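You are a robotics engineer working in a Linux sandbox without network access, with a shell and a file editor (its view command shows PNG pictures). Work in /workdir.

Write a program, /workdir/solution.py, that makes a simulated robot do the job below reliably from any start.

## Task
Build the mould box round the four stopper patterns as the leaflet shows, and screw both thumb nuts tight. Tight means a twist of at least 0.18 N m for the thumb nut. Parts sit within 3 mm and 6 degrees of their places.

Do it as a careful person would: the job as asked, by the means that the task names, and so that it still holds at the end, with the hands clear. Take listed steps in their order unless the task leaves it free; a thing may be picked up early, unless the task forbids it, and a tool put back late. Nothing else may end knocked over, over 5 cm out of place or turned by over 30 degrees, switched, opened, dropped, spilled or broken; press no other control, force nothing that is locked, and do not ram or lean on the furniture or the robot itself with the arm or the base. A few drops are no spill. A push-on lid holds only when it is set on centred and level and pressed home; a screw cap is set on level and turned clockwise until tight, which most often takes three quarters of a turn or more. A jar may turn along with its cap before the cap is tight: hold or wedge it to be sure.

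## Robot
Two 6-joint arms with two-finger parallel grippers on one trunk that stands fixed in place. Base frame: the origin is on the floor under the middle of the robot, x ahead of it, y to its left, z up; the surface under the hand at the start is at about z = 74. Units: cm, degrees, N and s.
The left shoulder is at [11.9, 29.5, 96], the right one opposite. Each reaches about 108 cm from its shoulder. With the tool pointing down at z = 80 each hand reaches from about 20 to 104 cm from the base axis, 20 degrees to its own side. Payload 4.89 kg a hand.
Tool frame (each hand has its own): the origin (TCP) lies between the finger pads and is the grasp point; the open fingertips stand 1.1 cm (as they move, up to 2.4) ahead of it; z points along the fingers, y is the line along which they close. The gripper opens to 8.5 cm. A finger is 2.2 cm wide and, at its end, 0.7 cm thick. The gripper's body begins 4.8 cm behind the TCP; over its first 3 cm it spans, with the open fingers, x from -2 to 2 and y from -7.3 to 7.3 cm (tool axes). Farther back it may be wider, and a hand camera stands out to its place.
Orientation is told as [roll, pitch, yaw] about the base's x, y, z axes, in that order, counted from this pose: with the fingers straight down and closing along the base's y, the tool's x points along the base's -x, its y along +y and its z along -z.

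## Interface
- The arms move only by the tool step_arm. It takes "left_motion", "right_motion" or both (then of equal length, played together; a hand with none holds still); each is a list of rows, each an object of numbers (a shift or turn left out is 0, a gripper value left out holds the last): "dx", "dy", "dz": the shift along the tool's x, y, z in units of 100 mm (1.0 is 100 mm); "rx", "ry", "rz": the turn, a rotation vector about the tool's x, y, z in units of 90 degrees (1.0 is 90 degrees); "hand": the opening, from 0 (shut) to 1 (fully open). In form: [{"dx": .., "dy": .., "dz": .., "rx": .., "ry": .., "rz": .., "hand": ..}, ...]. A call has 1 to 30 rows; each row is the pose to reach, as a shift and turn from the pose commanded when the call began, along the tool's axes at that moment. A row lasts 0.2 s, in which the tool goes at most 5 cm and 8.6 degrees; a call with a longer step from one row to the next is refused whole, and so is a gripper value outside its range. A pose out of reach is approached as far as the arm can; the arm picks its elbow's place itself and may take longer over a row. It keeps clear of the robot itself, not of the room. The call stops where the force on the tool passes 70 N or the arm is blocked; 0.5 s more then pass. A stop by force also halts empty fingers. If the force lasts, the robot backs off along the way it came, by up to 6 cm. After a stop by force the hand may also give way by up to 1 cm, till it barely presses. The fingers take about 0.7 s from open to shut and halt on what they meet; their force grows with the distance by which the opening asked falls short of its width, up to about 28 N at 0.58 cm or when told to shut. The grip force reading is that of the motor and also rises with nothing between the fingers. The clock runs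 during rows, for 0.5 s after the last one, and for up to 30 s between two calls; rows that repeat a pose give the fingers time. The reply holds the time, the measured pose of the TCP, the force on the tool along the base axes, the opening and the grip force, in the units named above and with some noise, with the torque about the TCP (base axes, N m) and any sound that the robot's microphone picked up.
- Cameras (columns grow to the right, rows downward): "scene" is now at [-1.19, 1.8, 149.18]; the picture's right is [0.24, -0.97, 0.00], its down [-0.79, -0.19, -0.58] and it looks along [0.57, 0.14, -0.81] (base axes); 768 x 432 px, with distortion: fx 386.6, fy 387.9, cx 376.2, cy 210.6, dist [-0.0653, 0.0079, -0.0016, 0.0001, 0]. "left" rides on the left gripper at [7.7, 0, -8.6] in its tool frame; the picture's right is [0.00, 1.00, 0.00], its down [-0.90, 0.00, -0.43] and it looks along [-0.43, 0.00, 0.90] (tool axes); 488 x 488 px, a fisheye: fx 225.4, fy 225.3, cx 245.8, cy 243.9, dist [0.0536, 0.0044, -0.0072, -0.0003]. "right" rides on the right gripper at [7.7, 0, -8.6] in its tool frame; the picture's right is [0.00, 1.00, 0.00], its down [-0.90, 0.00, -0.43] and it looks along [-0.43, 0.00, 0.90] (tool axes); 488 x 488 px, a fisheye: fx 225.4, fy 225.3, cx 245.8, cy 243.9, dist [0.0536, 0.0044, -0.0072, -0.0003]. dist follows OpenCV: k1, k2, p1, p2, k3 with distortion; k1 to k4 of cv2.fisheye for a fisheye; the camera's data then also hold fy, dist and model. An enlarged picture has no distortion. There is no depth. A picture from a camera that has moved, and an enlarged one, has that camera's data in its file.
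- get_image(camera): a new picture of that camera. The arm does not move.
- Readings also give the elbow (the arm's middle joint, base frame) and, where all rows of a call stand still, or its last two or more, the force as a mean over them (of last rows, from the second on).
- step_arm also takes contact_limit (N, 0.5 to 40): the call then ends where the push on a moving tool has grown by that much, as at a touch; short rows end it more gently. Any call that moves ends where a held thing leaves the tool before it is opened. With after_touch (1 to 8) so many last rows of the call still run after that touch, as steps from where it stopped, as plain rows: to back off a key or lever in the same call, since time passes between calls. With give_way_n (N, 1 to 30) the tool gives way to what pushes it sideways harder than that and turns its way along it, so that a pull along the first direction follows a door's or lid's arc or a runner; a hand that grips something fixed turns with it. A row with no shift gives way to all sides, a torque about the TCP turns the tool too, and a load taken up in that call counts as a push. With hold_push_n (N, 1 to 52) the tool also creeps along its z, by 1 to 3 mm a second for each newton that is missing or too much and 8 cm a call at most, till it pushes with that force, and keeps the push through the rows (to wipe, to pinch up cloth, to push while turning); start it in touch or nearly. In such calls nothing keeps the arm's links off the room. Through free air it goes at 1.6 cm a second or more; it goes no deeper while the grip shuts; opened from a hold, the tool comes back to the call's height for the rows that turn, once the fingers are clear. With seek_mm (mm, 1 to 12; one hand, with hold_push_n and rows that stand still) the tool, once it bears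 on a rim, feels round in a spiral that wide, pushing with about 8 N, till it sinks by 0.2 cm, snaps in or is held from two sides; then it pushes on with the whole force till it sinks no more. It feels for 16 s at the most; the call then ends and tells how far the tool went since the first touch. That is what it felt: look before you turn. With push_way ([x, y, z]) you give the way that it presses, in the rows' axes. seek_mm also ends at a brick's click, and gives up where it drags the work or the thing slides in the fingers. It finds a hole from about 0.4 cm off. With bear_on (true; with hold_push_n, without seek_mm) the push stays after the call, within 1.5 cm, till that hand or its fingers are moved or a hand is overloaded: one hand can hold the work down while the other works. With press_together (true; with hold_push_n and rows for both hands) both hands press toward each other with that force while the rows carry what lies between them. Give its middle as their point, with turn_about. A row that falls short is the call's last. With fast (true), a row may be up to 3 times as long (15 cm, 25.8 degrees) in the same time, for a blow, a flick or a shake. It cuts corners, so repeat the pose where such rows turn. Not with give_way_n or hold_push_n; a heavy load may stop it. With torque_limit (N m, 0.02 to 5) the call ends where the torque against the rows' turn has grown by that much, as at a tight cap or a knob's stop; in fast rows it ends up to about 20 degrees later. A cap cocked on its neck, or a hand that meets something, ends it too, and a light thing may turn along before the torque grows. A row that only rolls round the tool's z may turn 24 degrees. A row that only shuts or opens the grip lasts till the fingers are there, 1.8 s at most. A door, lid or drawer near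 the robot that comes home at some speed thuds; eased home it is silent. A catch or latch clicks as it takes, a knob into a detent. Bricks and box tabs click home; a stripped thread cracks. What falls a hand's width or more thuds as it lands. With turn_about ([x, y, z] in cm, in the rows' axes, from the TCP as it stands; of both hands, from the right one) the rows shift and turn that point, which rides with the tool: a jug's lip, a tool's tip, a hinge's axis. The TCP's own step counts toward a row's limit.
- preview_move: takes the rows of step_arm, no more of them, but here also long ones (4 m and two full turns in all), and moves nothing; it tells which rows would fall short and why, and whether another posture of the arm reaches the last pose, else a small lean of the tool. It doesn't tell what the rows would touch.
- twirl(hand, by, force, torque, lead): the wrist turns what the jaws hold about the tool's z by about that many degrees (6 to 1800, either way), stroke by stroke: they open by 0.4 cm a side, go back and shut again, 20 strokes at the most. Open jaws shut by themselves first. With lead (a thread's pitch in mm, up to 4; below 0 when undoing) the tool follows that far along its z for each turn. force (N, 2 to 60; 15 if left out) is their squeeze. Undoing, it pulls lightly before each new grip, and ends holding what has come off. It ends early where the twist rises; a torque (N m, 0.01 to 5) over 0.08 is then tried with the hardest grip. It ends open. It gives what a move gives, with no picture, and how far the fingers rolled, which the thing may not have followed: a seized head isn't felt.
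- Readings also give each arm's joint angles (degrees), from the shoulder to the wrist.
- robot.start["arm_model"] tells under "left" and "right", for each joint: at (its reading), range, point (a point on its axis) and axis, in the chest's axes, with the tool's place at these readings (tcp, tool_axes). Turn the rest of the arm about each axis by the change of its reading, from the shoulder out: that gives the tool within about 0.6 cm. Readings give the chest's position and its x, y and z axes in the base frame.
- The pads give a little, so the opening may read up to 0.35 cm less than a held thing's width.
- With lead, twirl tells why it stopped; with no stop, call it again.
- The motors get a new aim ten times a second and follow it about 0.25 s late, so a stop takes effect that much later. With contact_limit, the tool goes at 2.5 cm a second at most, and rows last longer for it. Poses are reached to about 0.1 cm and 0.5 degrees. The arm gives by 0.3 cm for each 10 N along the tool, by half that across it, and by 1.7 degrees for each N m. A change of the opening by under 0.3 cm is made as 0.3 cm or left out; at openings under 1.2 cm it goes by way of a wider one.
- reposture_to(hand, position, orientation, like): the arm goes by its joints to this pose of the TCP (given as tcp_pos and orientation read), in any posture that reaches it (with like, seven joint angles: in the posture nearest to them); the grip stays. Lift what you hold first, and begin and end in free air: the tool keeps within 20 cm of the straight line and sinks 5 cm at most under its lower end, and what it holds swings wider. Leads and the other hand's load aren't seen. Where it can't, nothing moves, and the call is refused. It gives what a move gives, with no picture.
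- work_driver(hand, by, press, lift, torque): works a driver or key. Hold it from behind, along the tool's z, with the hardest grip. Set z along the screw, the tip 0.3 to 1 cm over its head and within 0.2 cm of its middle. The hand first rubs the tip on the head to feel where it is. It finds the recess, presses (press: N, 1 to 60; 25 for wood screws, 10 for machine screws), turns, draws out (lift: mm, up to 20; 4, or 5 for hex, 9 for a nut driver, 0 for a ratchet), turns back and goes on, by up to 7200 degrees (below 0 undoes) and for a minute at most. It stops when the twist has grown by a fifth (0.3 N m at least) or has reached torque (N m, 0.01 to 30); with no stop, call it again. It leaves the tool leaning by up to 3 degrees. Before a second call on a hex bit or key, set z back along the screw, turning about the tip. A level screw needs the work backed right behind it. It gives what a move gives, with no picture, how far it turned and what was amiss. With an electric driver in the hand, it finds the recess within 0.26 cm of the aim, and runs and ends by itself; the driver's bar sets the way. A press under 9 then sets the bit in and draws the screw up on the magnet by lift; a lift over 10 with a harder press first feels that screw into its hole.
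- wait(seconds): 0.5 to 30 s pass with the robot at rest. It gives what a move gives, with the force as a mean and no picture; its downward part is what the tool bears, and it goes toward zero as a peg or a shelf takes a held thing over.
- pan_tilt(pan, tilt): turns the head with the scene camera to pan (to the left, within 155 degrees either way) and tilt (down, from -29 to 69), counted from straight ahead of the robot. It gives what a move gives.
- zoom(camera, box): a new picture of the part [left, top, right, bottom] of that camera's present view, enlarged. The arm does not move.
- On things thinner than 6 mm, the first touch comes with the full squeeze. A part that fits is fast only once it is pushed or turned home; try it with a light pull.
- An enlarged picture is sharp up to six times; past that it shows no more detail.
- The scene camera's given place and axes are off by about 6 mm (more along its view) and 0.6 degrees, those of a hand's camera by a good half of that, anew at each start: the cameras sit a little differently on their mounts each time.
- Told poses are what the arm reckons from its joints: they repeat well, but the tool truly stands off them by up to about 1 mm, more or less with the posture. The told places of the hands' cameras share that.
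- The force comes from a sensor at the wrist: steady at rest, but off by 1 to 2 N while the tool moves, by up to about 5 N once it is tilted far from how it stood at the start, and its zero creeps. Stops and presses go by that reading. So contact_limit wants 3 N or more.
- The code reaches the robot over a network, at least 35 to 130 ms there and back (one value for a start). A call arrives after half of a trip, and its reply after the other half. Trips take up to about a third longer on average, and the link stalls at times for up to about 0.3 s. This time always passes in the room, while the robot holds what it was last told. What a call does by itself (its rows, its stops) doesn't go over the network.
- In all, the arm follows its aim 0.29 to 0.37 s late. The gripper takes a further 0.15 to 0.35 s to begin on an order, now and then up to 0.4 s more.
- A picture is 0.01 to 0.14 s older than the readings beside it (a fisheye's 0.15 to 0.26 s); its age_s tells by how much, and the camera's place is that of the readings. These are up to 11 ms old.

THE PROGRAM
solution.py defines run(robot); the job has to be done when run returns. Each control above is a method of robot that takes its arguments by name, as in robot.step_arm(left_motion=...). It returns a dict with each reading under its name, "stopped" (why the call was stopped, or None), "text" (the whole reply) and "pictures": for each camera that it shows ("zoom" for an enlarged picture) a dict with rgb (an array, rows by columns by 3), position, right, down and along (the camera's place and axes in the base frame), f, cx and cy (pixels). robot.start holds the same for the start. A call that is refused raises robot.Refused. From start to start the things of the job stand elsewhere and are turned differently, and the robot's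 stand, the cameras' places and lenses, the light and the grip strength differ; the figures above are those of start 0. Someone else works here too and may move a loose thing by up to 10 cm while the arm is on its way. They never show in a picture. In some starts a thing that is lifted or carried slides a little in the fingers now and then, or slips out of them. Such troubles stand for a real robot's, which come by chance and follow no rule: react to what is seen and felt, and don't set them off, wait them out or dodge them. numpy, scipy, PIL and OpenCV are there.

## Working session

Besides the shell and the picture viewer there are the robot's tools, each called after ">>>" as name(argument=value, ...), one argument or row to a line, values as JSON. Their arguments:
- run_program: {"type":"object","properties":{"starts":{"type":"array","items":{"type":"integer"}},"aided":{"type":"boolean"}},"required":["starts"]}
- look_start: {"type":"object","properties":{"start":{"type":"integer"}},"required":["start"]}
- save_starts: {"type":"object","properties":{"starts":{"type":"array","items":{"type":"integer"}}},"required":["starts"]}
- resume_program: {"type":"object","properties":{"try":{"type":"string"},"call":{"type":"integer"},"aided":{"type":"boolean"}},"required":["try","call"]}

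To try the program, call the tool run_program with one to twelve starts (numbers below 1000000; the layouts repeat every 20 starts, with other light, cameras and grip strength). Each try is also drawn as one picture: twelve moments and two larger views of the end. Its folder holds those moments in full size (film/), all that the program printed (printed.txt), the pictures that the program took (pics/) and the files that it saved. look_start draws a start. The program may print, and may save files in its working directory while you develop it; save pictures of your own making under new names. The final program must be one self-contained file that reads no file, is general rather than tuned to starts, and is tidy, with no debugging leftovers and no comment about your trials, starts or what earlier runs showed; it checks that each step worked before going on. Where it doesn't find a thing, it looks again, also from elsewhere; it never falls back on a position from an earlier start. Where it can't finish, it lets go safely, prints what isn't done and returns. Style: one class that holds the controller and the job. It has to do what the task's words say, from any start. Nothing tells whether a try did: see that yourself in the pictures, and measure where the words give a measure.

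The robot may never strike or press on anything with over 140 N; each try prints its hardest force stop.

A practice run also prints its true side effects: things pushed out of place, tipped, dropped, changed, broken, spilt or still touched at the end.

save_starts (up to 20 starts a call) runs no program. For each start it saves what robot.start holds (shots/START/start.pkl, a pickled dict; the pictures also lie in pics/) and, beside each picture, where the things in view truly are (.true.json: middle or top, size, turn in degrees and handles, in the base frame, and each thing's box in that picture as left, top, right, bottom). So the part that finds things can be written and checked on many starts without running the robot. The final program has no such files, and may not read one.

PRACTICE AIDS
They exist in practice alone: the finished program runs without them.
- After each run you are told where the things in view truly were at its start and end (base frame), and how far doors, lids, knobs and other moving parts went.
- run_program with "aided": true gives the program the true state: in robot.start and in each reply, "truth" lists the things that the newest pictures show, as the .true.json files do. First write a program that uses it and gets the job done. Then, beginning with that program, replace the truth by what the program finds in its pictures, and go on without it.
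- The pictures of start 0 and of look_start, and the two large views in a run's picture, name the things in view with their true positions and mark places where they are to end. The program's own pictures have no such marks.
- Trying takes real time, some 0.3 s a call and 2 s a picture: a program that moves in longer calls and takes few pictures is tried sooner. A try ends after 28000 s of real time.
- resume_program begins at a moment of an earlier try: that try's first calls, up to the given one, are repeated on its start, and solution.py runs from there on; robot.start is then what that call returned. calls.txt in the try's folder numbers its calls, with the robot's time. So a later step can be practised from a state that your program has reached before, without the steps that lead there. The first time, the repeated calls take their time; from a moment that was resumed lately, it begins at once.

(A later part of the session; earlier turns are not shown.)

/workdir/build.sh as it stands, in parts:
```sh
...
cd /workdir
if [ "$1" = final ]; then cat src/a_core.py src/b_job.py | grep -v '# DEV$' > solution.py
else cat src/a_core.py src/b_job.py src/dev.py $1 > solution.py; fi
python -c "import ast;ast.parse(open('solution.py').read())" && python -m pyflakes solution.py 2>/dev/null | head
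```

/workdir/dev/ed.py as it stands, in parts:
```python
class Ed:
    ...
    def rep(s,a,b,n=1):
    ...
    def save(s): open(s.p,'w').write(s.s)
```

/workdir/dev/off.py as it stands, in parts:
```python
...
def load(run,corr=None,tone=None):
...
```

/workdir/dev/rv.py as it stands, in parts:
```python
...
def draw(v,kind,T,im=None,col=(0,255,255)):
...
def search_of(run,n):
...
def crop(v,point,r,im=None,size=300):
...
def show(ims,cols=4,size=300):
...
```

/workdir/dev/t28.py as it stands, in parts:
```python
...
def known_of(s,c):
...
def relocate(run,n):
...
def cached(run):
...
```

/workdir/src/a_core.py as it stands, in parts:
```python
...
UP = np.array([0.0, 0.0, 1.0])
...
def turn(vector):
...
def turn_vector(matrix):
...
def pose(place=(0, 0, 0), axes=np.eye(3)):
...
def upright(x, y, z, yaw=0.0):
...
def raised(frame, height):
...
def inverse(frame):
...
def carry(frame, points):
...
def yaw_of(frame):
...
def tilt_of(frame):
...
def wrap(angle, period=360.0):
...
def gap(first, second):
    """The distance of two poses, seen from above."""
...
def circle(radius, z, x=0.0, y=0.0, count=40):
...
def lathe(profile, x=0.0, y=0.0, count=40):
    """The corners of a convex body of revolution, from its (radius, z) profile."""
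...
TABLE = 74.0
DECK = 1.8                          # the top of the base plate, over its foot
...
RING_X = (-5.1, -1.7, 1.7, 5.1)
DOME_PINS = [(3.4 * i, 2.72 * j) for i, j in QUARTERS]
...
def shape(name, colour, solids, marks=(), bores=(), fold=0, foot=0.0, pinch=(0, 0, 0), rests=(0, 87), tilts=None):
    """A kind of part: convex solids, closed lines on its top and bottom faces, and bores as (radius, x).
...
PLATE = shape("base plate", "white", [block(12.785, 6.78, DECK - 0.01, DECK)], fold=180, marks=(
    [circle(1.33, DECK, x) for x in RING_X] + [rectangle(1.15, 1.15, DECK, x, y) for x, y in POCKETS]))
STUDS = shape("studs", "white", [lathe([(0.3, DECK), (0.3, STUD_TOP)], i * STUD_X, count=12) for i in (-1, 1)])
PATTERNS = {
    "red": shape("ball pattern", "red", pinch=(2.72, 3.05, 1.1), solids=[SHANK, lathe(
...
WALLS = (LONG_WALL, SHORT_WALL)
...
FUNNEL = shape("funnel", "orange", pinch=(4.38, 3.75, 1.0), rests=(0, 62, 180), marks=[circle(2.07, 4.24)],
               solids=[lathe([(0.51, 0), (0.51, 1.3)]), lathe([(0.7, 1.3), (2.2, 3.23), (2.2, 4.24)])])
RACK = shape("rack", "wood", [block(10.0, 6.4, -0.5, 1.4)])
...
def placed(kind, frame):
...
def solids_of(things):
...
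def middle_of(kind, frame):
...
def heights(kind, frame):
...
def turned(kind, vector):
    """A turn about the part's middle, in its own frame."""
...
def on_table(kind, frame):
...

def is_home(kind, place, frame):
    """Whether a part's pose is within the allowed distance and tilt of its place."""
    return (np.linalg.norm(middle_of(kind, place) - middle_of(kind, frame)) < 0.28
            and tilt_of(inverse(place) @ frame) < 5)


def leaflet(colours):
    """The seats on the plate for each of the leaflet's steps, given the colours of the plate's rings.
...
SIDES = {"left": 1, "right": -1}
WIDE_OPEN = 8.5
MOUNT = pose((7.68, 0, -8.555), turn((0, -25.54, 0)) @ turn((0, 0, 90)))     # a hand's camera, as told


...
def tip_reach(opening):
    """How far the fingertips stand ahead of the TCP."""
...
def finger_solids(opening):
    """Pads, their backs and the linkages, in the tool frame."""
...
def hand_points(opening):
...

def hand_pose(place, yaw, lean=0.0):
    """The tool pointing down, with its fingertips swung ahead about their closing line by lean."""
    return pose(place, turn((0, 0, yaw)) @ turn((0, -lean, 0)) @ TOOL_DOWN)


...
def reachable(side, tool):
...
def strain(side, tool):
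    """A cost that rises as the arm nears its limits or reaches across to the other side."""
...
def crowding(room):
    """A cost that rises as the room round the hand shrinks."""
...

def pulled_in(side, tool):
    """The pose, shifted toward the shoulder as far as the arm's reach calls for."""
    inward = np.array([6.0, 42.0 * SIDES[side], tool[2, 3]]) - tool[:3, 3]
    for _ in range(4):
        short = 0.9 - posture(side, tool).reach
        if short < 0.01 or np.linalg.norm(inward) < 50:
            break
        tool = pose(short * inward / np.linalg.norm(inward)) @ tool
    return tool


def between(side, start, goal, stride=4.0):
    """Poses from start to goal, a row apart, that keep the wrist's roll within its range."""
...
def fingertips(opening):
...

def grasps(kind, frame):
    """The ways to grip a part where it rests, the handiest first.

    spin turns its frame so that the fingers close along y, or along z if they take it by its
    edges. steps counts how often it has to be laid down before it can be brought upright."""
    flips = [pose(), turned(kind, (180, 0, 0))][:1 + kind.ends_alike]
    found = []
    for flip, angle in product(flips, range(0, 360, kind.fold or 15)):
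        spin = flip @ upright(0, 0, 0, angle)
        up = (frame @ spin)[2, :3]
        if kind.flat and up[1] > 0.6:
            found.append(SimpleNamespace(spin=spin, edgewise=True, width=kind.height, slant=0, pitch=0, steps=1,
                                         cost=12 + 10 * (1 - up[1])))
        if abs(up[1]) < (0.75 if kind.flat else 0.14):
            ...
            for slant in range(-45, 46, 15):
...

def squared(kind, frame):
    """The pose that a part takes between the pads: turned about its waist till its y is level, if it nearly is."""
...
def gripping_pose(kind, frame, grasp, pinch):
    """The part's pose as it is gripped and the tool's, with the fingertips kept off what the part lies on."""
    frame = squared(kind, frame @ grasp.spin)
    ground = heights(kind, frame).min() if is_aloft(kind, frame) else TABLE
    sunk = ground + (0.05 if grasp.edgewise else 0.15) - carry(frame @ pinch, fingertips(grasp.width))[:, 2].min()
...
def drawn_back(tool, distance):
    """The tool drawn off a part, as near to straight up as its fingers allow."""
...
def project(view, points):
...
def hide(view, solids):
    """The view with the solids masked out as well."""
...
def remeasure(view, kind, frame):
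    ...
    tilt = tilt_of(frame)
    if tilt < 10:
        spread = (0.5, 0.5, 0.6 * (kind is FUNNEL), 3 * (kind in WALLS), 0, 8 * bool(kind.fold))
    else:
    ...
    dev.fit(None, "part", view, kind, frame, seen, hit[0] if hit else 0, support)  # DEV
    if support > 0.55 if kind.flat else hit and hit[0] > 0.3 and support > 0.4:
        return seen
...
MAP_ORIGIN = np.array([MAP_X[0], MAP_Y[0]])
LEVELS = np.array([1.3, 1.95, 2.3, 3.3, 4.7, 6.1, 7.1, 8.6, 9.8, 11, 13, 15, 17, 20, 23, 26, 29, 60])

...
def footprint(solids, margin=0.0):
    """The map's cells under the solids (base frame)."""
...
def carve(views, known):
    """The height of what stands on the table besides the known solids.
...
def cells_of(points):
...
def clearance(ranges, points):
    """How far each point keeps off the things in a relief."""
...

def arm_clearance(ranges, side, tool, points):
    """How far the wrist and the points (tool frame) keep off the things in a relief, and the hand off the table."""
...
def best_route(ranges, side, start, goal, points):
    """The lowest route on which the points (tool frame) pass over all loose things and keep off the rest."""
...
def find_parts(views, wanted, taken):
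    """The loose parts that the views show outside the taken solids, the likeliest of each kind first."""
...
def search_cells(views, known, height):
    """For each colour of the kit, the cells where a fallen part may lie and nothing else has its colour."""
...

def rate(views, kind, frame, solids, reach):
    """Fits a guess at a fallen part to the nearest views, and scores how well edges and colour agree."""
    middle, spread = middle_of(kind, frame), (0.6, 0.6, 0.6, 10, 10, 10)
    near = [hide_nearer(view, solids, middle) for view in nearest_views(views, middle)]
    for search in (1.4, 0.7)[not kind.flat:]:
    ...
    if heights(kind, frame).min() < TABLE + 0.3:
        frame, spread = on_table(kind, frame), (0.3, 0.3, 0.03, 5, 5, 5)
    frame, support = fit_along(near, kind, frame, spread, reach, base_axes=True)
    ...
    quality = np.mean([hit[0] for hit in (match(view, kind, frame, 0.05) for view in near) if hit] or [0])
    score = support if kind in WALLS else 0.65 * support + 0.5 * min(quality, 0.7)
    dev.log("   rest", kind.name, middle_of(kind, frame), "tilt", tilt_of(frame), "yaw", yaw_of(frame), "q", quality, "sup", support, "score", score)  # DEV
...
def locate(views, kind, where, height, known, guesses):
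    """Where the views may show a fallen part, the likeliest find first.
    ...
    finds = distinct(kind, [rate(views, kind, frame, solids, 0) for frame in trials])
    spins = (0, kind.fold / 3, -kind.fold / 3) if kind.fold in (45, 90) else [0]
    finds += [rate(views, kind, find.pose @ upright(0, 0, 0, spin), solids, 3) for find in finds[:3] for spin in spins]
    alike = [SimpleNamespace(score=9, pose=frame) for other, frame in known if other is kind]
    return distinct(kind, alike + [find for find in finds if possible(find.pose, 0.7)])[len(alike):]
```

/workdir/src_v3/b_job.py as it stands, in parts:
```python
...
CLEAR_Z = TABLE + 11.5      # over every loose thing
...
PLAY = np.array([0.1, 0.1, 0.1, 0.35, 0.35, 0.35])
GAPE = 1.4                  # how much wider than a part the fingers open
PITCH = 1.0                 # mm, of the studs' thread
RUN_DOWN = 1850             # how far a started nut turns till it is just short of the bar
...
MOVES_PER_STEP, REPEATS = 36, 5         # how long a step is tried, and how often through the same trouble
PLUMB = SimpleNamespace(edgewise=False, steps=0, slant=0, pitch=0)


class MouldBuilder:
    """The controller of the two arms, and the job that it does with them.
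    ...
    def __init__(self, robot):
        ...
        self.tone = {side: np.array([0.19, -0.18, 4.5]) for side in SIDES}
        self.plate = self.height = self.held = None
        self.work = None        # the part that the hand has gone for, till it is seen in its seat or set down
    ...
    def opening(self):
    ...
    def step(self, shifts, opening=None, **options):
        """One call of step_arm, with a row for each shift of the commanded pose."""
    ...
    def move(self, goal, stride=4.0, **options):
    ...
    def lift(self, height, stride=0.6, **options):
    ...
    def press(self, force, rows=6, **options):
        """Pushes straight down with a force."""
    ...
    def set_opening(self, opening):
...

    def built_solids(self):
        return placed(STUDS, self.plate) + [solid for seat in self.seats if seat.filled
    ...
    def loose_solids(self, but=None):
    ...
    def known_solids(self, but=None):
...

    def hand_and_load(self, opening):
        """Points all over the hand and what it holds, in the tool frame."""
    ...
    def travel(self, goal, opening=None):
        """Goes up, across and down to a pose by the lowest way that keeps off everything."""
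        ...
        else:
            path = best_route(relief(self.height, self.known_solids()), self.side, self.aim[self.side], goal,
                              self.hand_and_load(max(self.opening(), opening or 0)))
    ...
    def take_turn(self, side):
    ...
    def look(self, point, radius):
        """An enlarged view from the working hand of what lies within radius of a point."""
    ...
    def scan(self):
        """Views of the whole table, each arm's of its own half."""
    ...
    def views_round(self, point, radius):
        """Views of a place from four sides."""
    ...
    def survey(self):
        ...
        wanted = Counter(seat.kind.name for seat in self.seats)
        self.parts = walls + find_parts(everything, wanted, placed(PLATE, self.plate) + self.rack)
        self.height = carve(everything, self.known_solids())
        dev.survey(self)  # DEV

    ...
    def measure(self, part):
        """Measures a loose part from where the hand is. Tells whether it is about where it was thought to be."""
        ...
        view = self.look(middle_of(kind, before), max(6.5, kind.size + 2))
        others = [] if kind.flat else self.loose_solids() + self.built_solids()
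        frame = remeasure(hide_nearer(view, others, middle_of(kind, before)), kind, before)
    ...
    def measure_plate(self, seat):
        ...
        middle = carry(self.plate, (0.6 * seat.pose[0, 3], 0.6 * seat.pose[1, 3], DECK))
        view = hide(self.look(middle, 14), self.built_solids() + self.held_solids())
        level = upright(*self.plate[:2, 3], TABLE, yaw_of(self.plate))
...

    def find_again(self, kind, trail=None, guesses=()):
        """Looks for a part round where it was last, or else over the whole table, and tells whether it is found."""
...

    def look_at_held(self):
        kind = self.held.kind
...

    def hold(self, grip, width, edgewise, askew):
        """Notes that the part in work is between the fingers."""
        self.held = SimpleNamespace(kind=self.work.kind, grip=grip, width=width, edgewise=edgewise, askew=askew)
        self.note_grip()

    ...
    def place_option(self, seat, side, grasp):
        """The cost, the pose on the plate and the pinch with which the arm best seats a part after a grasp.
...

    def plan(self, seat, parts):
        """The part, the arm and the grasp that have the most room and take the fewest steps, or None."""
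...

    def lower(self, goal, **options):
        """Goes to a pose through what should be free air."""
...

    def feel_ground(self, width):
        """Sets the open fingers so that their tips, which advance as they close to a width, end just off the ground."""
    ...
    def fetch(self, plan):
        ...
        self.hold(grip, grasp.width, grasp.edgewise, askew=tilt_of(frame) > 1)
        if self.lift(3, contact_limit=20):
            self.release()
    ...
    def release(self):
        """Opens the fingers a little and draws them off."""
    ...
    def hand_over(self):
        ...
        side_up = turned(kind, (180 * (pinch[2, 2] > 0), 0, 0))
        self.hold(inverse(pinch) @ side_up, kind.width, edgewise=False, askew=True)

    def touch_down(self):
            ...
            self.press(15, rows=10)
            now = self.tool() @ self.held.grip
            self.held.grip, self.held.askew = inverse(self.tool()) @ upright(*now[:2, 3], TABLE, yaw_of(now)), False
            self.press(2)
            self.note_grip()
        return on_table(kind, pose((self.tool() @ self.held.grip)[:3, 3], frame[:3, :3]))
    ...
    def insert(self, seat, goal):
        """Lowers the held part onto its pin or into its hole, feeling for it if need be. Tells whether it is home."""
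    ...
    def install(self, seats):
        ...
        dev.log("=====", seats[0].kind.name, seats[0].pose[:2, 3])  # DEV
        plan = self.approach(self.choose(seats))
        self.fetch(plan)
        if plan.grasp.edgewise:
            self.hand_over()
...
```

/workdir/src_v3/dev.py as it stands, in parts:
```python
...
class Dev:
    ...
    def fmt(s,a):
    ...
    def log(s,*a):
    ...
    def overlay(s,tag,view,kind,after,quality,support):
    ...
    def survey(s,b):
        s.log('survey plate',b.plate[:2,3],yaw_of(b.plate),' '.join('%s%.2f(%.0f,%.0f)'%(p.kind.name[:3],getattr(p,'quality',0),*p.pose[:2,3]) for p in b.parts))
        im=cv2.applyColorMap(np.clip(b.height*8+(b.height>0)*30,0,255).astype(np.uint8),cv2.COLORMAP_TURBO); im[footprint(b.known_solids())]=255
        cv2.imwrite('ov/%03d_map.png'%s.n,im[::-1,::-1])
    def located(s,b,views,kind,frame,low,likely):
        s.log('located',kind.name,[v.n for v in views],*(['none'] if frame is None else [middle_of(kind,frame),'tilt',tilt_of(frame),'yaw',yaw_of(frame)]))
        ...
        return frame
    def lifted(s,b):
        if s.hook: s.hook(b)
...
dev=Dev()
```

View /workdir/view/a.png

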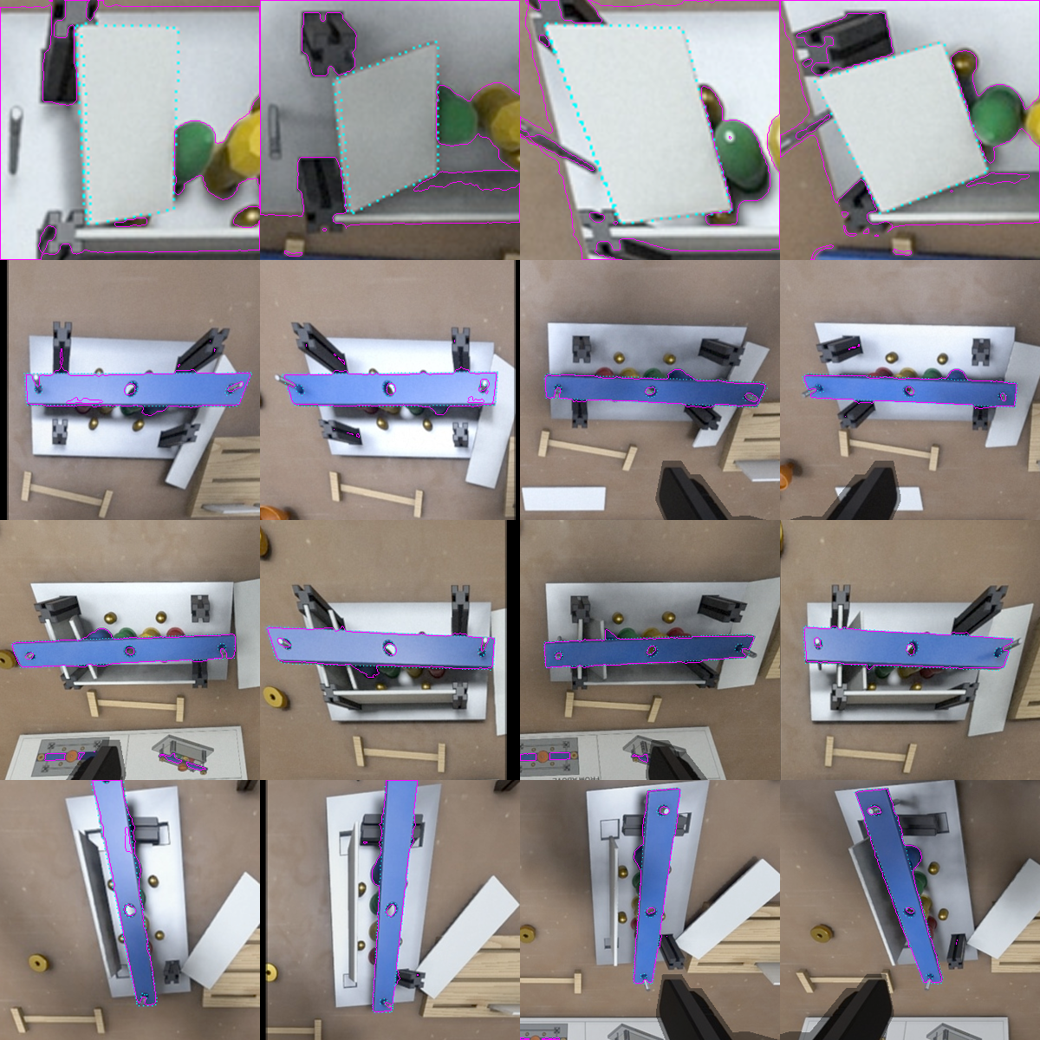

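```bash
cd /workdir && cat > /tmp/e6.py <<'E'
import sys; sys.path.insert(0,'dev')
from ed import Ed
e=Ed('src/a_core.py')
# ---- finding: level variants
e.rep('''def rate(views, kind, frame, solids, reach):
    """Fits a guess at a fallen part to the nearest views, and scores how well edges and colour agree."""
    middle, spread = middle_of(kind, frame), (0.6, 0.6, 0.6, 10, 10, 10)
''','''def rate(views, kind, frame, solids, reach, sway=10):
    """Fits a guess at a fallen part to the nearest views, and scores how well edges and colour agree.

    It may be off by reach along its length, and by sway in its tilt. A part is likelier to lie level."""
    middle, spread = middle_of(kind, frame), (0.6, 0.6, 0.6, sway, sway, 10)
''')
e.rep("(0.3, 0.3, 0.03, 5, 5, 5)","(0.3, 0.3, 0.03, sway / 2, sway / 2, 5)")
e.rep("score = support if kind in WALLS else 0.65 * support + 0.5 * min(quality, 0.7)","score = (support if kind in WALLS else 0.65 * support + 0.5 * min(quality, 0.7)) + 0.05 * (not sway)")
e.rep('''    finds += [rate(views, kind, find.pose @ upright(0, 0, 0, spin), solids, 3) for find in finds[:3] for spin in spins]
''','''    for find in finds[:3]:
        finds += [rate(views, kind, find.pose @ upright(0, 0, 0, spin), solids, 3) for spin in spins]
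        finds.append(rate(views, kind, levelled(kind, find.pose), solids, 3, sway=0))
''')
e.rep('''def is_home(''','''def levelled(kind, frame):
    """The pose, turned about the part's middle till its axis is plumb or the nearest of its flat sides is level."""
    axis, middle = np.abs(frame[2, :3]).argmax() if kind.ends_alike else 2, middle_of(kind, frame)
    swing, _ = Rotation.align_vectors(UP, np.copysign(1, frame[2, axis]) * frame[:3, axis])
    return pose(middle, swing.as_matrix()) @ pose(-middle) @ frame


def spins(kind):
    """The turns of a part's frame that leave its shape as it is."""
    flips = [pose(), turned(kind, (180, 0, 0))][:1 + kind.ends_alike]
    return [flip @ upright(0, 0, 0, angle) for flip, angle in product(flips, range(0, 360, kind.fold or 15))]


def is_home(''')
e.rep("    spins = (0, kind.fold / 3, -kind.fold / 3) if kind.fold in (45, 90) else [0]\n","    angles = (0, kind.fold / 3, -kind.fold / 3) if kind.fold in (45, 90) else [0]\n")
e.rep("upright(0, 0, 0, spin), solids, 3) for spin in spins]","upright(0, 0, 0, angle), solids, 3) for angle in angles]")
e.rep('''PATTERNS = {''','''PINS = shape("pins", "white", [lathe([(0.3, DECK), (0.3, DECK + 1.05)], x, count=12) for x in RING_X]
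             + [lathe([(0.26, DECK), (0.26, DECK + 0.7)], x, y, count=12) for x, y in DOME_PINS])
PATTERNS = {''')
e.rep("LEVELS = np.array([1.3, 1.95, 2.3, 3.3, 4.7, 6.1, 7.1, 8.6, 9.8, 11, 13, 15, 17, 20, 23, 26, 29, 60])",
"LEVELS = np.array([0.6, 1.3, 1.95, 2.3, 2.9, 3.3, 3.7, 4.7, 5.4, 6.1, 6.4, 7.1, 7.9, 8.6, 9.8, 11, 13, 15, 17, 20,\n                   23, 26, 29, 60])")
# ---- remeasure
e.rep("    if support > 0.55 if kind.flat else hit and hit[0] > 0.3 and support > 0.4:","    if support > (0.55 if kind.flat else 0.4 if hit and hit[0] > 0.3 else 0.8):")
e.rep('''    if tilt < 10:
        spread = (0.5, 0.5, 0.6''','''    if tilt < 10:
        spread = (0.5, 0.5, 0.6''')
# ---- grips
e.between('def grasps(kind, frame):','def squared(','''def grasp_of(width, cost=0.0, **others):
    """A way to take hold of a part, which is as wide as that between the fingers.

    spin turns the part's frame so that the fingers close along its y, or along its z if they take it
    edgewise. The part is tipped by pitch and the tool by slant. steps counts how often the part has to be
    laid down before it can be brought upright. A rough grasp only serves to get the part into the open,
    with the tool set off by shift along its y. With a way, the part is not lifted but dragged that far."""
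    return SimpleNamespace(**{"width": width, "cost": cost, "opening": width + GAPE, "spin": pose(), "edgewise": False,
                              "pitch": 0, "slant": 0, "steps": 0, "rough": False, "shift": 0, "way": None, **others})


def grasps(kind, frame):
    """The ways to grip a part squarely where it rests, the handiest first."""
    found = []
    for spin in spins(kind):
        up = (frame @ spin)[2, :3]
        if kind.flat and up[1] > 0.993:
            found.append(grasp_of(kind.height, 12, spin=spin, edgewise=True, steps=1))
        if abs(up[1]) < (0.75 if kind.flat else 0.14):
            pitch = np.degrees(np.arctan2(-up[0], up[2]))
            for slant in range(-45, 46, 15):
                steps = int((abs(wrap(pitch + slant)) + 38) // 90)
                found.append(grasp_of(kind.width, 12 * steps + abs(slant) / 10 + 10 * up[1] ** 2,
                                      spin=spin, slant=slant, pitch=pitch, steps=steps))
    return sorted(found, key=lambda grasp: grasp.cost)


def pinch_lines(kind):
    """The lines through a part along which flat pads hold it, as middle, direction and length (own frame)."""
    centre, sizes = np.array([0, 0, kind.height / 2]), np.r_[2 * kind.half, kind.height]
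    if not kind.ends_alike:
        lines = [(kind.waist * UP, spin[:3, 1], kind.width) for spin in spins(kind)]
        return lines + [(centre, way * UP, kind.height) for way in (-1, 1) if kind is not FUNNEL]
    lines = []
    for axis in np.flatnonzero(sizes < WIDE_OPEN - 1):
        spans = np.clip(sizes / 2 - 0.4, 0, 8) * (np.arange(3) != axis) * (sizes > 2.9)
        for offset in product(*(np.linspace(-span, span, 2 * int(np.ceil(span / 1.4)) + 1) for span in spans)):
            lines += [(centre + offset, way * np.eye(3)[axis], sizes[axis]) for way in (-1, 1)]
    return lines


def lays(kind, grip):
    """How a held part may be turned to rest on the table, with the tool pointing down more or less."""
    def askew(rest):
        tool = rest @ inverse(grip)
        return tool[2, 2] + 0.3 * abs(tool[2, 1])

    rests = [min((turned(kind, (tilt, 0, 0)) @ spin for spin in spins(kind)), key=askew) for tilt in kind.rests]
    return [rest for rest in rests if askew(rest) < -0.54]


def rough_grasps(kind, frame):
    """All sorts of ways to get the pads on a part that lies awkwardly, each with its pinch, the surest first."""
    found, corners = [], carry(frame, kind.corners)
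    for (point, line, width), slant in product(pinch_lines(kind), range(-45, 46, 15)):
        closing, point = frame[:3, :3] @ line, carry(frame, point)
        if abs(closing[2]) > 0.75:
            continue
        ahead = turn(slant * closing) @ (closing[2] * closing - UP) / np.sqrt(1 - closing[2] ** 2)
        axes = np.c_[np.cross(closing, ahead), closing, ahead]
        if not lays(kind, inverse(pose(point, axes)) @ frame):
            continue
        lopsided = np.linalg.norm(point - middle_of(kind, frame)) / 4
        for aside, (bite, risk) in product((0, -0.7, 0.7), ((1.0, 0), (0.5, 1), (0.15, 4), (0, 9))):
            tool = pose(point, axes) @ pose((aside, 0, bite - tip_reach(width)))
            if carry(tool, fingertips(width))[:, 2].min() > TABLE - 0.02:
                cost = abs(slant) / 15 + 6 * closing[2] ** 2 + lopsided + 2 * abs(aside) + risk
                found += [(grasp_of(width, cost + tight, opening=width + gape, shift=shift, rough=True),
                           inverse(frame) @ tool)
                          for gape, shift, tight in ((1.2, 0, 0), (0.55, 0, 2), (0.75, 0.22, 3), (0.75, -0.22, 3))]
    return sorted(found, key=lambda option: option[0].cost)


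def pressing_poses(kind, frame):
    """The tool's two poses with the fingertips on the upper face of a wall, where it will not tip it."""
    normal = frame[:3, 1] * np.sign(frame[2, 1])
    slope = np.hypot(*normal[:2])
    down = turn((0, 0, yaw_of(frame) + 90))[:, 0] if slope < 0.06 else normal * (1, 1, 0) / slope
    out = (slope > 0.06) * (0.3 * ((carry(frame, kind.corners) - middle_of(kind, frame)) @ down).max() + 1.1)
    tips = middle_of(kind, frame) + out * down + UP * (0.205 - max(out - 1.1, 0) * slope) / normal[2]
    return [hand_pose(tips + tip_reach(2) * UP, np.degrees(np.arctan2(down[1], down[0])) + yaw) for yaw in (0, 180)]


''')
e.rep('''    frame = squared(kind, frame @ grasp.spin)
''','''    if grasp.rough:
        return frame, frame @ pinch @ pose((0, grasp.shift, 0))
    frame = squared(kind, frame @ grasp.spin)
''')
e.rep("WIDE_OPEN = 8.5\n","WIDE_OPEN = 8.5\nGAPE = 1.4          # how much wider than a part the fingers open\n")
e.rep('''def hand_pose(''','''def box_points(low, high, spacing):
    """Points all over the faces of a box."""
    grid = np.array(list(product(*(np.linspace(a, b, int(np.ceil((b - a) / spacing)) + 1) for a, b in zip(low, high)))))
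    return grid[(np.isclose(grid, low) | np.isclose(grid, high)).any(1)]


@lru_cache(maxsize=None)
def pad_points(opening):
    """Points all over the pads and their backs, in the tool frame."""
    solids = finger_solids(opening)
    return np.vstack([box_points(solid.min(0), solid.max(0), 0.55) for solid in solids[:2] + solids[3:5]])


def hand_pose(''')
e.rep('''def arm_clearance(''','''def facets(things, point, radius):
    """The planes round the solids near a point, and where each solid's begin. They take in what lies under it.

    The plate and the rack are set a little lower, since the fingertips may come down on them."""
    sets = []
    for kind, frame in things:
        for solid in placed(kind, raised(frame, -0.2 * (kind in (PLATE, RACK)))):
            if np.linalg.norm(solid - point, axis=1).min() < radius or kind.size > 3.5:
                planes = ConvexHull(np.vstack([solid, solid * (1, 1, 0)])).equations
                sets.append(planes[np.unique(np.round(6 * planes[:, :3]), axis=0, return_index=True)[1]])
    return np.vstack(sets), np.cumsum([0] + [len(planes) for planes in sets[:-1]])


def depth_clear(bounds, points):
    """How far the points keep off the solids within some facets, below 0 if they are inside one."""
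    planes, starts = bounds
    return np.maximum.reduceat(planes[:, :3] @ points.T + planes[:, 3:], starts).min()


def drag_ways(kind, frame, bounds, ranges, unknown):
    """The level shifts that take a wall clear of everything, without running it into anything on the way."""
    body = carry(frame, box_points(kind.corners.min(0), kind.corners.max(0), 0.55))
    flat = on_table(kind, levelled(kind, frame))
    rim = carry(flat, box_points(kind.corners.min(0), kind.corners.max(0), 1.0))
    touch = min(depth_clear(bounds, body), 0) - 0.1
    for way in circle(1, 0, count=24) @ turn((0, 0, -yaw_of(frame))):
        for length in range(1, 24):
            if depth_clear(bounds, body + length * way) < touch or (
                    length > 1 and clearance(unknown, body + length * way).min() < 0):
                break
            if clearance(ranges, rim + length * way).min() > 1.5 and length > 2:
                yield length * way
                break


def arm_clearance(''')
e.save()

e=Ed('src/b_job.py')
e.rep("GAPE = 1.4                  # how much wider than a part the fingers open\n","")
e.rep("PLUMB = SimpleNamespace(edgewise=False, steps=0, slant=0, pitch=0)\n","LIKELY, SURE = 0.5, 0.7                 # scores of a fallen part, seen from afar and from near\nPLUMB = grasp_of(0)\n")
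e.rep("self.plate = self.height = self.held = None","self.plate = self.height = self.cells = self.held = None")
e.between("    def built_solids(self):","    def hand_and_load(",'''    def built(self):
        return [(STUDS, self.plate)] + [(seat.kind, self.plate @ seat.pose) for seat in self.seats if seat.filled]

    def loose(self, but=None):
        return [(part.kind, part.pose) for part in self.parts if part is not but]

    def known(self, but=None):
        """The kinds and poses of all the things that have been measured."""
        return self.loose(but) + self.built() + [(PLATE, self.plate), (PINS, self.plate)] + self.rack

    def relief(self, but=None):
        return relief(self.height, solids_of(self.known(but)))

    def held_solids(self):
        return placed(self.held.kind, self.tool() @ self.held.grip) if self.held else []

''')
e.rep("best_route(relief(self.height, self.known_solids()), self.side","best_route(self.relief(), self.side")
e.rep("find_parts(everything, wanted, placed(PLATE, self.plate) + self.rack)","find_parts(everything, wanted, solids_of([(PLATE, self.plate)] + self.rack))")
e.rep("        self.height = carve(everything, self.known_solids())\n","        self.height = carve(everything, solids_of(self.known()))\n        self.cells = search_cells(everything, solids_of(self.known()), self.height)\n")
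e.rep("others = [] if kind.flat else self.loose_solids() + self.built_solids()","others = solids_of(self.built() + self.loose() * (not kind.flat))")
e.rep("hide(self.look(middle, 14), self.built_solids() + self.held_solids())","hide(self.look(middle, 14), solids_of(self.built()) + self.held_solids())")
e.between("    def find_again(","    def look_at_held(",'''    def locate(self, views, kind, guesses, least):
        """The poses at which the views show a part with at least some score, the likeliest first."""
        finds = locate(views, kind, self.cells[kind.colour], self.height, self.known(), guesses)
        dev.located(self, views, kind, finds, guesses, least)  # DEV
        return [find.pose for find in finds if find.score > least]

    def find_again(self, kind, trail=None, guesses=()):
        """Looks for a part round where it was last, or else over the whole table, and tells whether it is found."""
        seats = [seat for seat in self.seats if seat.kind is kind and not seat.filled]
        guesses = [*guesses] + [self.plate @ seat.pose for seat in seats]
        for near in [trail, None][trail is None:]:
            views = sum(self.scan().values(), []) if near is None else self.views_round(near, 20)
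            for guess in self.locate(views, kind, guesses, LIKELY)[:3]:
                views = self.views_round(middle_of(kind, guess), kind.size + 3)
                for frame in self.locate(views, kind, [guess], SURE)[:1]:
                    home = [seat for seat in seats if is_home(kind, self.plate @ seat.pose, frame)]
                    if home:
                        home[0].filled = True
                    else:
                        self.parts.append(SimpleNamespace(kind=kind, pose=frame))
                    return True
        return False

''')
e.rep('''    def hold(self, grip, width, edgewise, askew):
        """Notes that the part in work is between the fingers."""
        self.held = SimpleNamespace(kind=self.work.kind, grip=grip, width=width, edgewise=edgewise, askew=askew)
''','''    def hold(self, grip, width, askew):
        """Notes that the part in work is between the fingers."""
        self.held = SimpleNamespace(kind=self.work.kind, grip=grip, width=width, askew=askew,
                                    edgewise=abs(grip[1, 1]) < 0.7)
''')
e.rep("self.hold(inverse(pinch) @ side_up, kind.width, edgewise=False, askew=True)","self.hold(inverse(pinch) @ side_up, kind.width, askew=True)")
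e.between("    def plan(self, seat, parts):","    def lower(self, goal",'''    def effort(self, side, tool):
        """A cost for how the arm stands at a pose and for the failures near it, or None if it is out of reach."""
        if not (reachable(side, tool) and reachable(side, raised(tool, 4))):
            return None
        failures = sum(gap(tool, other) < 2 and np.linalg.norm(turn_vector(inverse(tool) @ other)) < 25
                       for other in self.failed_grips)
        return strain(side, tool) + 0.3 * (side != self.side) + 4 * failures

    def plan(self, seat, part, ranges):
        """The arm and the square grasp of a part that have the most room and take the fewest steps."""
        best, options = NO_PLAN, {}
        for grasp, side in product(grasps(part.kind, part.pose), SIDES):
            if best.cost < grasp.cost:
                break
            key = (side, grasp.edgewise, grasp.slant, round(grasp.pitch))
            cost, spot, pinch = options[key] = options.get(key) or self.place_option(seat, side, grasp)
            _, tool = gripping_pose(part.kind, part.pose, grasp, pinch)
            effort = self.effort(side, tool)
            if effort is not None:
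                room = arm_clearance(ranges, side, tool, hand_points(round(grasp.opening, 1)))
                cost += grasp.cost + effort + crowding(room)
                if cost < best.cost:
                    best = SimpleNamespace(seat=seat, part=part, side=side, grasp=grasp, pinch=pinch,
                                           spot=spot, room=room, cost=cost)
        return best

    def plan_roughly(self, seat, part):
        """The best of the rough grasps of a part, with the pads' room worked out exactly."""
        kind, best = part.kind, NO_PLAN
        bounds = facets(self.known(part), middle_of(kind, part.pose), kind.size + 7)
        ranges, unknown = relief(self.height, solids_of(self.known(part) + [(kind, part.pose)])), relief(self.height, [])
        for grasp, pinch in rough_grasps(kind, part.pose):
            if best.cost < grasp.cost:
                break
            _, tool = gripping_pose(kind, part.pose, grasp, pinch)
            pads, upper = (points(round(grasp.opening, 2)) for points in (pad_points, hand_points))
            room = depth_clear(bounds, carry(tool, pads))
            if room < -0.05 or best.cost < grasp.cost + pinching(room):
                continue
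            room = min(room, depth_clear(bounds, carry(tool @ pose((0, -grasp.shift, 0)), pad_points(grasp.width))),
                       *(depth_clear(bounds, carry(drawn_back(tool, height), pads)) for height in (1, 2.5, 5)),
                       clearance(unknown, carry(tool, pads)).min() + 0.3)
            for side in SIDES:
                effort = self.effort(side, tool)
                if effort is not None:
                    free = min(room, arm_clearance(ranges, side, tool, upper[upper[:, 2] < -1]))
                    if grasp.cost + effort + pinching(free) < best.cost:
                        best = SimpleNamespace(seat=seat, part=part, side=side, grasp=grasp, pinch=pinch, spot=None,
                                               room=free, cost=grasp.cost + effort + pinching(free))
        return best

    def plan_drag(self, seat, part):
        """The best way to drag a wall that lies face up out onto the open table."""
        kind, best, ranges = part.kind, NO_PLAN, self.relief(part)
        if kind not in WALLS or abs(part.pose[2, 1]) < 0.7:
            return best
        bounds = facets(self.known(part), middle_of(kind, part.pose), 40)
        for way in drag_ways(kind, part.pose, bounds, ranges, relief(self.height, [])):
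            for tool, side in product(pressing_poses(kind, part.pose), SIDES):
                path = [pose(share * way) @ tool for share in np.linspace(0, 1, 8)]
                efforts = [self.effort(side, path[0]), self.effort(side, path[-1])]
                if None not in efforts:
                    room = min(arm_clearance(ranges, side, station, hand_points(2)) for station in path)
                    cost = 4 + max(efforts) + pinching(room - 0.2) + np.linalg.norm(way) / 5
                    if cost < best.cost:
                        best = SimpleNamespace(seat=seat, part=part, side=side, spot=None, room=room, cost=cost,
                                               grasp=grasp_of(2, opening=2, rough=True, way=way),
                                               pinch=inverse(part.pose) @ tool)
        return best

    def choose(self, seats, parts):
        """The plan for the next of some seats. A part that lies over the plate goes first, one that is hemmed in last."""
        def cheapest(plans):
            return min(plans, key=lambda plan: plan.cost, default=NO_PLAN)

        plate = footprint(placed(PLATE, self.plate), -0.0)
        parts = [part for part in parts if any(part.kind is seat.kind for seat in seats)]
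        parts = [part for part in parts if plate[cells_of(carry(part.pose, part.kind.corners))].any()] or parts
        plans = []
        for seat in seats:
            plans.append(cheapest(self.plan(seat, part, self.relief(part)) for part in parts if part.kind is seat.kind))
            if plans[-1].room > 0.4 and plans[-1].cost < 12 * plans[-1].grasp.steps + 19:
                return dev.plan(plans[-1])  # DEV
                return plans[-1]
        plan = cheapest(plans)
        if plan.room < 0.25 or plan.cost > 12 * plan.grasp.steps + 22:
            others = [planner(next(seat for seat in seats if seat.kind is part.kind), part)
                      for part in parts for planner in (self.plan_roughly, self.plan_drag)]
            plan = cheapest(others) if cheapest(others).cost < min(plan.cost, 25) else plan
        if plan is NO_PLAN:
            raise RuntimeError(f"the fingers cannot get at the {parts[0].kind.name}")
        return dev.plan(plan)  # DEV
        return plan

    def free_spot(self):
        """A pose for the held part on the bare table, where there is room for the hand and the next grip is easy."""
        kind, grip, ranges = self.held.kind, self.held.grip, self.relief()
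        seat = next(seat for seat in self.seats if seat.kind is kind and not seat.filled)
        points, spots = self.hand_and_load(self.opening() + GAPE), []
        places = [(clearance(ranges, np.array([[x, y, TABLE]]))[0], x, y)
                  for x, y in product(range(38, 76, 3), range(-30, 31, 3)) if np.hypot(x - 6, abs(y) + 42) < 88]
        for rest, yaw in product(lays(kind, grip), range(0, 360, 30)):
            options = []
            for room, x, y in places:
                frame = on_table(kind, upright(x, y, 0, yaw) @ rest)
                tool = frame @ inverse(grip)
                if room > 3.5 and reachable(self.side, tool):
                    options.append((crowding(arm_clearance(ranges, self.side, tool, points) - 0.5) - min(room, 8) / 2
                                    + strain(self.side, tool) + gap(tool, self.tool()) / 50, frame))
            spots += [(cost + self.plan(seat, SimpleNamespace(kind=kind, pose=frame), ranges).cost, frame)
                      for cost, frame in sorted(options, key=lambda option: option[0])[:3]]
        if not spots:
            raise RuntimeError("there is no room on the table to set the part down")
        return min(spots, key=lambda spot: spot[0])[1]

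    # ------------------------------------------------------------------ handling

    def approach(self, plan):
        """Brings the open fingers just over a part, and gives the plan for gripping it as it is found."""
        def over(height):
            _, tool = gripping_pose(kind, part.pose, plan.grasp, plan.pinch)
            return drawn_back(tool, height - carry(tool, fingertips(plan.grasp.opening))[:, 2].min())

        kind, part = plan.part.kind, plan.part
        self.parts = [other for other in self.parts if other is not part]
        self.work, part.seat = part, None
        for _ in range(4):
            part.trail = middle_of(kind, part.pose)
            self.take_turn(plan.side)
            top = heights(kind, part.pose).max()
            self.travel(raised(over(top + 1), max(CLEAR_Z - top - 1, 1)), plan.grasp.opening)
            if self.measure(part):
                self.lower(over(top + 1), stride=1.0, rest=2)
                if self.measure(part):
                    return plan
            plan = self.choose([plan.seat], [part])
        raise LookupError(f"the {kind.name} did not stay in its place")

''')
e.rep("PLUMB = grasp_of(0)\n","PLUMB = grasp_of(0)\nNO_PLAN = SimpleNamespace(grasp=PLUMB, room=-1, cost=1000)\n")
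e.rep("footprint(placed(PLATE, self.plate), -0.0)","footprint(placed(PLATE, self.plate))")
e.between("    def feel_ground(","        if self.lift(3, contact_limit=20):",'''    def feel_ground(self, tool, width):
        """Takes the open fingers to a pose, or so far that their tips end just off the ground as they close."""
        if self.move(tool @ pose((0, 0, 0.7)), stride=0.08, contact_limit=4):
            tool = self.tool() @ pose((0, 0, tip_reach(self.opening()) - tip_reach(width) - 0.04))
        self.move(tool, stride=0.2, rest=2)

    def drag(self, plan):
        """Puts the fingertips on a wall from just over it, and drags it along the table."""
        _, tool = gripping_pose(plan.part.kind, plan.part.pose, plan.grasp, plan.pinch)
        self.failed_grips.append(tool)
        self.lower(raised(tool, 0.6), stride=0.5)
        if self.move(raised(tool, -0.8), stride=0.1, contact_limit=4):
            self.press(6, rows=4)
            for share in (0.4, 0.4, 0.35):
                shift = self.aim[self.side][:3, :3].T @ plan.grasp.way * share
                if self.step([pose(shift * row / 24) for row in range(1, 25)], hold_push_n=6):
                    break
        self.work.trail = self.tool()[:3, 3]
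        self.lift(3)

    def fetch(self, plan):
        """Picks up a part from just over it."""
        kind, grasp = plan.part.kind, plan.grasp
        frame, tool = gripping_pose(kind, plan.part.pose, grasp, plan.pinch)
        shallow = grasp.edgewise or grasp.rough
        if np.linalg.norm((self.tool() - tool)[:3, 3]) > 2.5:
            self.lower(drawn_back(tool, 1.0), stride=0.5)
        self.lower(drawn_back(tool, 0.3 * shallow), stride=0.3, rest=2)
        if shallow:
            self.feel_ground(tool, grasp.width)
        self.set_opening(max(grasp.width - 1, 0) * shallow)
        if abs(self.opening() - grasp.width) > 0.25 + 0.15 * grasp.rough:
            self.failed_grips.append(tool)
            self.release()
            raise LookupError(f"the fingers missed the {kind.name}")
        grip = inverse(plan.pinch)
        grip[[0, 2], 3] = (inverse(self.tool()) @ frame)[[0, 2], 3]
        self.hold(grip, grasp.width, askew=tilt_of(frame) > 1 or grasp.rough)
''')
e.rep('''            now = self.tool() @ self.held.grip
            self.held.grip, self.held.askew = inverse(self.tool()) @ upright(*now[:2, 3], TABLE, yaw_of(now)), False
''','''            now = self.tool() @ self.held.grip
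            frame = upright(*middle_of(kind, now)[:2], TABLE, yaw_of(now))
            self.held.grip, self.held.askew = inverse(self.tool()) @ frame, False
''')
e.rep('''        plan = self.approach(self.choose(seats))
        self.fetch(plan)
''','''        plan = self.approach(self.choose(seats, self.parts))
        if plan.grasp.way is not None:
            self.drag(plan)
            return
        self.fetch(plan)
''')
e.save()
e=Ed('src/a_core.py')
e.rep('''def pulled_in(''','''def pinching(room):
    """The like for the room round the pads, where that is known exactly."""
    return float(np.interp(room, (-1, -0.1, 0, 0.1, 0.25, 0.6), (80, 30, 14, 7, 2, 0)))


def pulled_in(''')
e.save()
e=Ed('src/dev.py')
e.rep("footprint(b.known_solids())","footprint(solids_of(b.known()))")
e.between("    def located(","    def lifted(",'''    def located(s,b,views,kind,finds,likely,least):
        frame=finds[0].pose if finds and finds[0].score>least else None
        s.log('located',kind.name,[v.n for v in views],*(['none'] if frame is None else [middle_of(kind,frame),'tilt',tilt_of(frame),'yaw',yaw_of(frame)]),'scores',*[float(f.score) for f in finds[:3]])
        s.pics[-1]['search']=dict(kind=kind.name,views=[v.n for v in views],free=[np.packbits(v.free>0) for v in views],frame=frame,low=np.packbits(b.cells[kind.colour]),likely=likely,plate=b.plate,built=solids_of(b.built()),loose=solids_of(b.loose()))
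        if finds and len(views)<5:
            for v in views: s.overlay('loc',v,kind,finds[0].pose,0,finds[0].score)
    def plan(s,p):
        g=p.grasp; k=p.part.kind
        s.log("plan",k.name,p.side,middle_of(k,p.part.pose),"pitch",g.pitch,"slant",g.slant,"edge",g.edgewise,"steps",g.steps,"room",p.room,"cost",p.cost,"direct",p.spot is not None,*(["DRAG",g.way] if g.way is not None else ["ROUGH w",g.width,"open",g.opening,"shift",g.shift,"base",g.cost,"z",(p.part.pose@p.pinch)[:3,2],"y",(p.part.pose@p.pinch)[:3,1]] if g.rough else []))
        return p
''')
e.save()
E
python /tmp/e6.py && ./build.sh && cat > dev/t31.py <<'E'
"""plan offline on recorded searches"""
from t28 import *
import types
src=open('src/a_core.py').read()+open('src/b_job.py').read()+open('src/dev.py').read()
M=types.ModuleType('m'); exec(compile(src,'all','exec'),M.__dict__)
class Out:
    def write(s,t): sys.stdout.write(t if not t.startswith('   rest') else '')
    def flush(s): pass
M.dev.log=lambda *a: a[0]!='   rest' and print(*[M.dev.fmt(x) for x in a])
MK={k.name:k for k in M.LOOSE_KINDS+[M.PLATE,M.STUDS,M.RACK,*M.WALLS]}
def builder(c,plate,known,side='left'):
    b=M.MouldBuilder.__new__(M.MouldBuilder); b.side=side; b.plate=plate; b.height=c['height']; b.failed_grips=[]; b.held=None
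    b.rack=[(M.RACK,T) for k,T in known if k.name=='rack']; b.parts=[]
    order=[None]*4; 
    for k,T in known:
        L=inverse(plate)@T
        if 'pattern' in k.name and abs(L[1,3])<.1 and abs(L[2,3]-1.8)<.1: order[int(np.argmin(np.abs(np.array(RING_X)-L[0,3])))]=k.colour
    rest=[x for x in PATTERNS if x not in order]; order=[o or rest.pop(0) for o in order]
    b.steps=M.leaflet(order); b.seats=sum(b.steps,[])
    for k,T in known:
        if k.name in('rack','studs','base plate'): continue
        h=[s for s in b.seats if s.kind.name==k.name and is_home(k,plate@s.pose,T)]
        if h: h[0].filled=True
        else: b.parts.append(SimpleNamespace(kind=MK[k.name],pose=T))
    return b
if __name__=='__main__':
    ims=[]
    for a in sys.argv[1:]:
        run,n=a.split(':'); run='013_start'+run if '_' not in run else run; n=int(n)
        f=f'/tmp/reloc_{run}_{n}.pkl'
        if not os.path.exists(f):
            V,k,s,c,known,F=relocate(run,n); pickle.dump(F,open(f,'wb'))
        V,k,low,s=search_of(run,n); c=cached(run); known=known_of(s,c); F=pickle.load(open(f,'rb'))
        b=builder(c,s['plate'],known); part=SimpleNamespace(kind=MK[k.name],pose=F[0].pose); b.parts.append(part)
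        seats=[x for x in b.seats if x.kind is part.kind and not x.filled]
        print('##',a,k.name,round(F[0].score,2),'tilt',round(tilt_of(part.pose)),end=' '); t=time.time()
        try: p=b.choose(seats,[part])
        except RuntimeError as e: print(e); p=None
        print('   %.1fs'%(time.time()-t))
        for v in (V[0],V[2]):
            im=(255*(v.rgb/255.)**.75).astype(np.uint8); im=np.ascontiguousarray(im); draw(v,k,part.pose,im)
            if p:
                _,T=M.gripping_pose(part.kind,part.pose,p.grasp,p.pinch)
                for T2,col in [(T,(255,0,255))]+([(pose(p.grasp.way)@T,(0,255,0))] if p.grasp.way is not None else []):
                    for sol in M.finger_solids(p.grasp.opening)[0::3]:
                        u=project(v,carry(T2,sol)); cv2.polylines(im,[u[4:].astype(np.int32)],True,col,2); cv2.polylines(im,[cv2.convexHull(u.astype(np.int32))],True,col,1)
            ims.append(crop(v,middle_of(k,part.pose),k.size+5+6*bool(p and p.grasp.way is not None),im))
    show(ims,6,250)
E
python dev/t31.py 6:117 14:110 18:191 7:365 12:166 11:144 16:138 13:75 18:75 3:188 19:184 7:173 13:337 14:263 3:209 2>&1 | cut -c1-260
```

```text
## 6:117 faceted pattern 0.97 tilt 88 plan faceted pattern left [59.9,17.47,77.14] pitch 0 slant 0 edge False steps 0 room 0.17 cost 10.45 direct False ROUGH w 2.60 open 3.80 shift 0 base 5.61 z [0.01,0.01,-1.] y [0.36,0.93,0.02]
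   1.5s
## 14:110 faceted pattern 0.92 tilt 85 plan faceted pattern left [56.36,13.43,77.06] pitch 0 slant 0 edge False steps 0 room 0.28 cost 6.44 direct False ROUGH w 4.45 open 5.00 shift 0 base 4.45 z [0.08,-0.04,-1.] y [0.92,-0.39,0.09]
   0.7s
## 18:191 corner post 0.94 tilt 63 plan corner post right [59.09,-4.02,78.21] pitch 0 slant 0 edge False steps 0 room 0.20 cost 13.25 direct False ROUGH w 7.00 open 7.75 shift 0.22 base 9.20 z [0.25,0.44,-0.86] y [-0.01,0.89,0.45]
   4.4s
## 7:365 thumb nut 0.92 tilt 180 plan thumb nut left [57.5,11.48,76.45] pitch 0 slant 0 edge False steps 0 room 0.12 cost 12.14 direct False ROUGH w 2.72 open 3.92 shift 0 base 5.45 z [-0.,-0.,-1.] y [-0.94,-0.35,0.]
   4.3s
## 12:166 corner post 0.98 tilt 90 plan corner post left [61.5,-0.37,75.01] pitch 0 slant 0 edge False steps 0 room 0.88 cost 1.03 direct False ROUGH w 7.00 open 8.20 shift 0 base 1.00 z [-0.,-0.,-1.] y [0.37,0.93,-0.]
   0.2s
## 11:144 corner post 0.97 tilt 51 plan corner post left [64.95,1.85,78.15] pitch 0 slant 0 edge False steps 0 room 0.45 cost 5.19 direct False ROUGH w 2.00 open 3.20 shift 0 base 4.27 z [0.14,0.61,-0.78] y [0.17,0.76,0.63]
   1.0s
## 16:138 corner post 0.97 tilt 29 plan corner post left [54.95,9.24,78.73] pitch 0 slant 0 edge False steps 0 room 0.75 cost 1.06 direct False ROUGH w 2.00 open 3.20 shift 0 base 0.94 z [0.27,0.,-0.96] y [0.96,0.01,0.27]
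   0.4s
## 13:75 ball pattern 0.82 tilt 79 plan ball pattern right [73.69,-0.12,77.14] pitch 0 slant 0 edge False steps 0 room 0.26 cost 5.94 direct False ROUGH w 2.72 open 3.92 shift 0 base 3.61 z [-0.25,0.08,-0.97] y [0.28,0.96,0.01]
   0.8s
## 18:75 drum pattern 0.83 tilt 80 plan drum pattern right [94.37,-21.88,75.39] pitch 0 slant 0 edge False steps 0 room 0.15 cost 10.24 direct False ROUGH w 2.68 open 3.88 shift 0 base 4.40 z [0.15,0.7,-0.7] y [-0.91,0.37,0.18]
   2.0s
## 3:188 long wall 0.94 tilt 0 plan long wall left [63.24,41.33,77.48] pitch 0 slant 0 edge False steps 0 room 0.26 cost 11.11 direct False ROUGH w 0.41 open 1.61 shift 0 base 9.05 z [0.04,-0.71,-0.71] y [-1.,-0.06,0.]
   13.6s
## 19:184 long wall 0.87 tilt 90 plan long wall left [45.18,54.81,74.22] pitch 0 slant 0 edge False steps 0 room 2.07 cost 4.70 direct False DRAG [-1.35,2.68,0.]
   0.6s
## 7:173 long wall 0.91 tilt 64 plan long wall left [55.52,18.94,75.93] pitch 0 slant 0 edge False steps 0 room 0.69 cost 11.48 direct False ROUGH w 6.00 open 7.20 shift 0 base 11.44 z [-0.13,-0.43,-0.9] y [0.25,0.86,-0.45]
   1.2s
## 13:337 short wall 0.81 tilt 102 plan short wall left [66.22,19.19,75.49] pitch 0 slant 0 edge False steps 0 room 0.37 cost 4.35 direct False ROUGH w 7.22 open 8.42 shift 0 base 2.95 z [-0.14,-0.14,-0.98] y [0.7,0.69,-0.19]
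   0.6s
## 14:263 long wall 0.95 tilt 128 plan long wall left [54.08,28.38,77.67] pitch 0 slant 0 edge False steps 0 room 1.37 cost 6.01 direct False DRAG [-9.55,-2.95,0.]
   2.5s
## 3:209 short wall 0.83 tilt 61 plan short wall left [59.13,5.34,80.85] pitch 0 slant 0 edge False steps 0 room 0.45 cost 2.83 direct False ROUGH w 6.00 open 7.20 shift 0 base 1.94 z [0.11,-0.47,-0.88] y [-0.19,0.85,-0.48]
   0.6s
```

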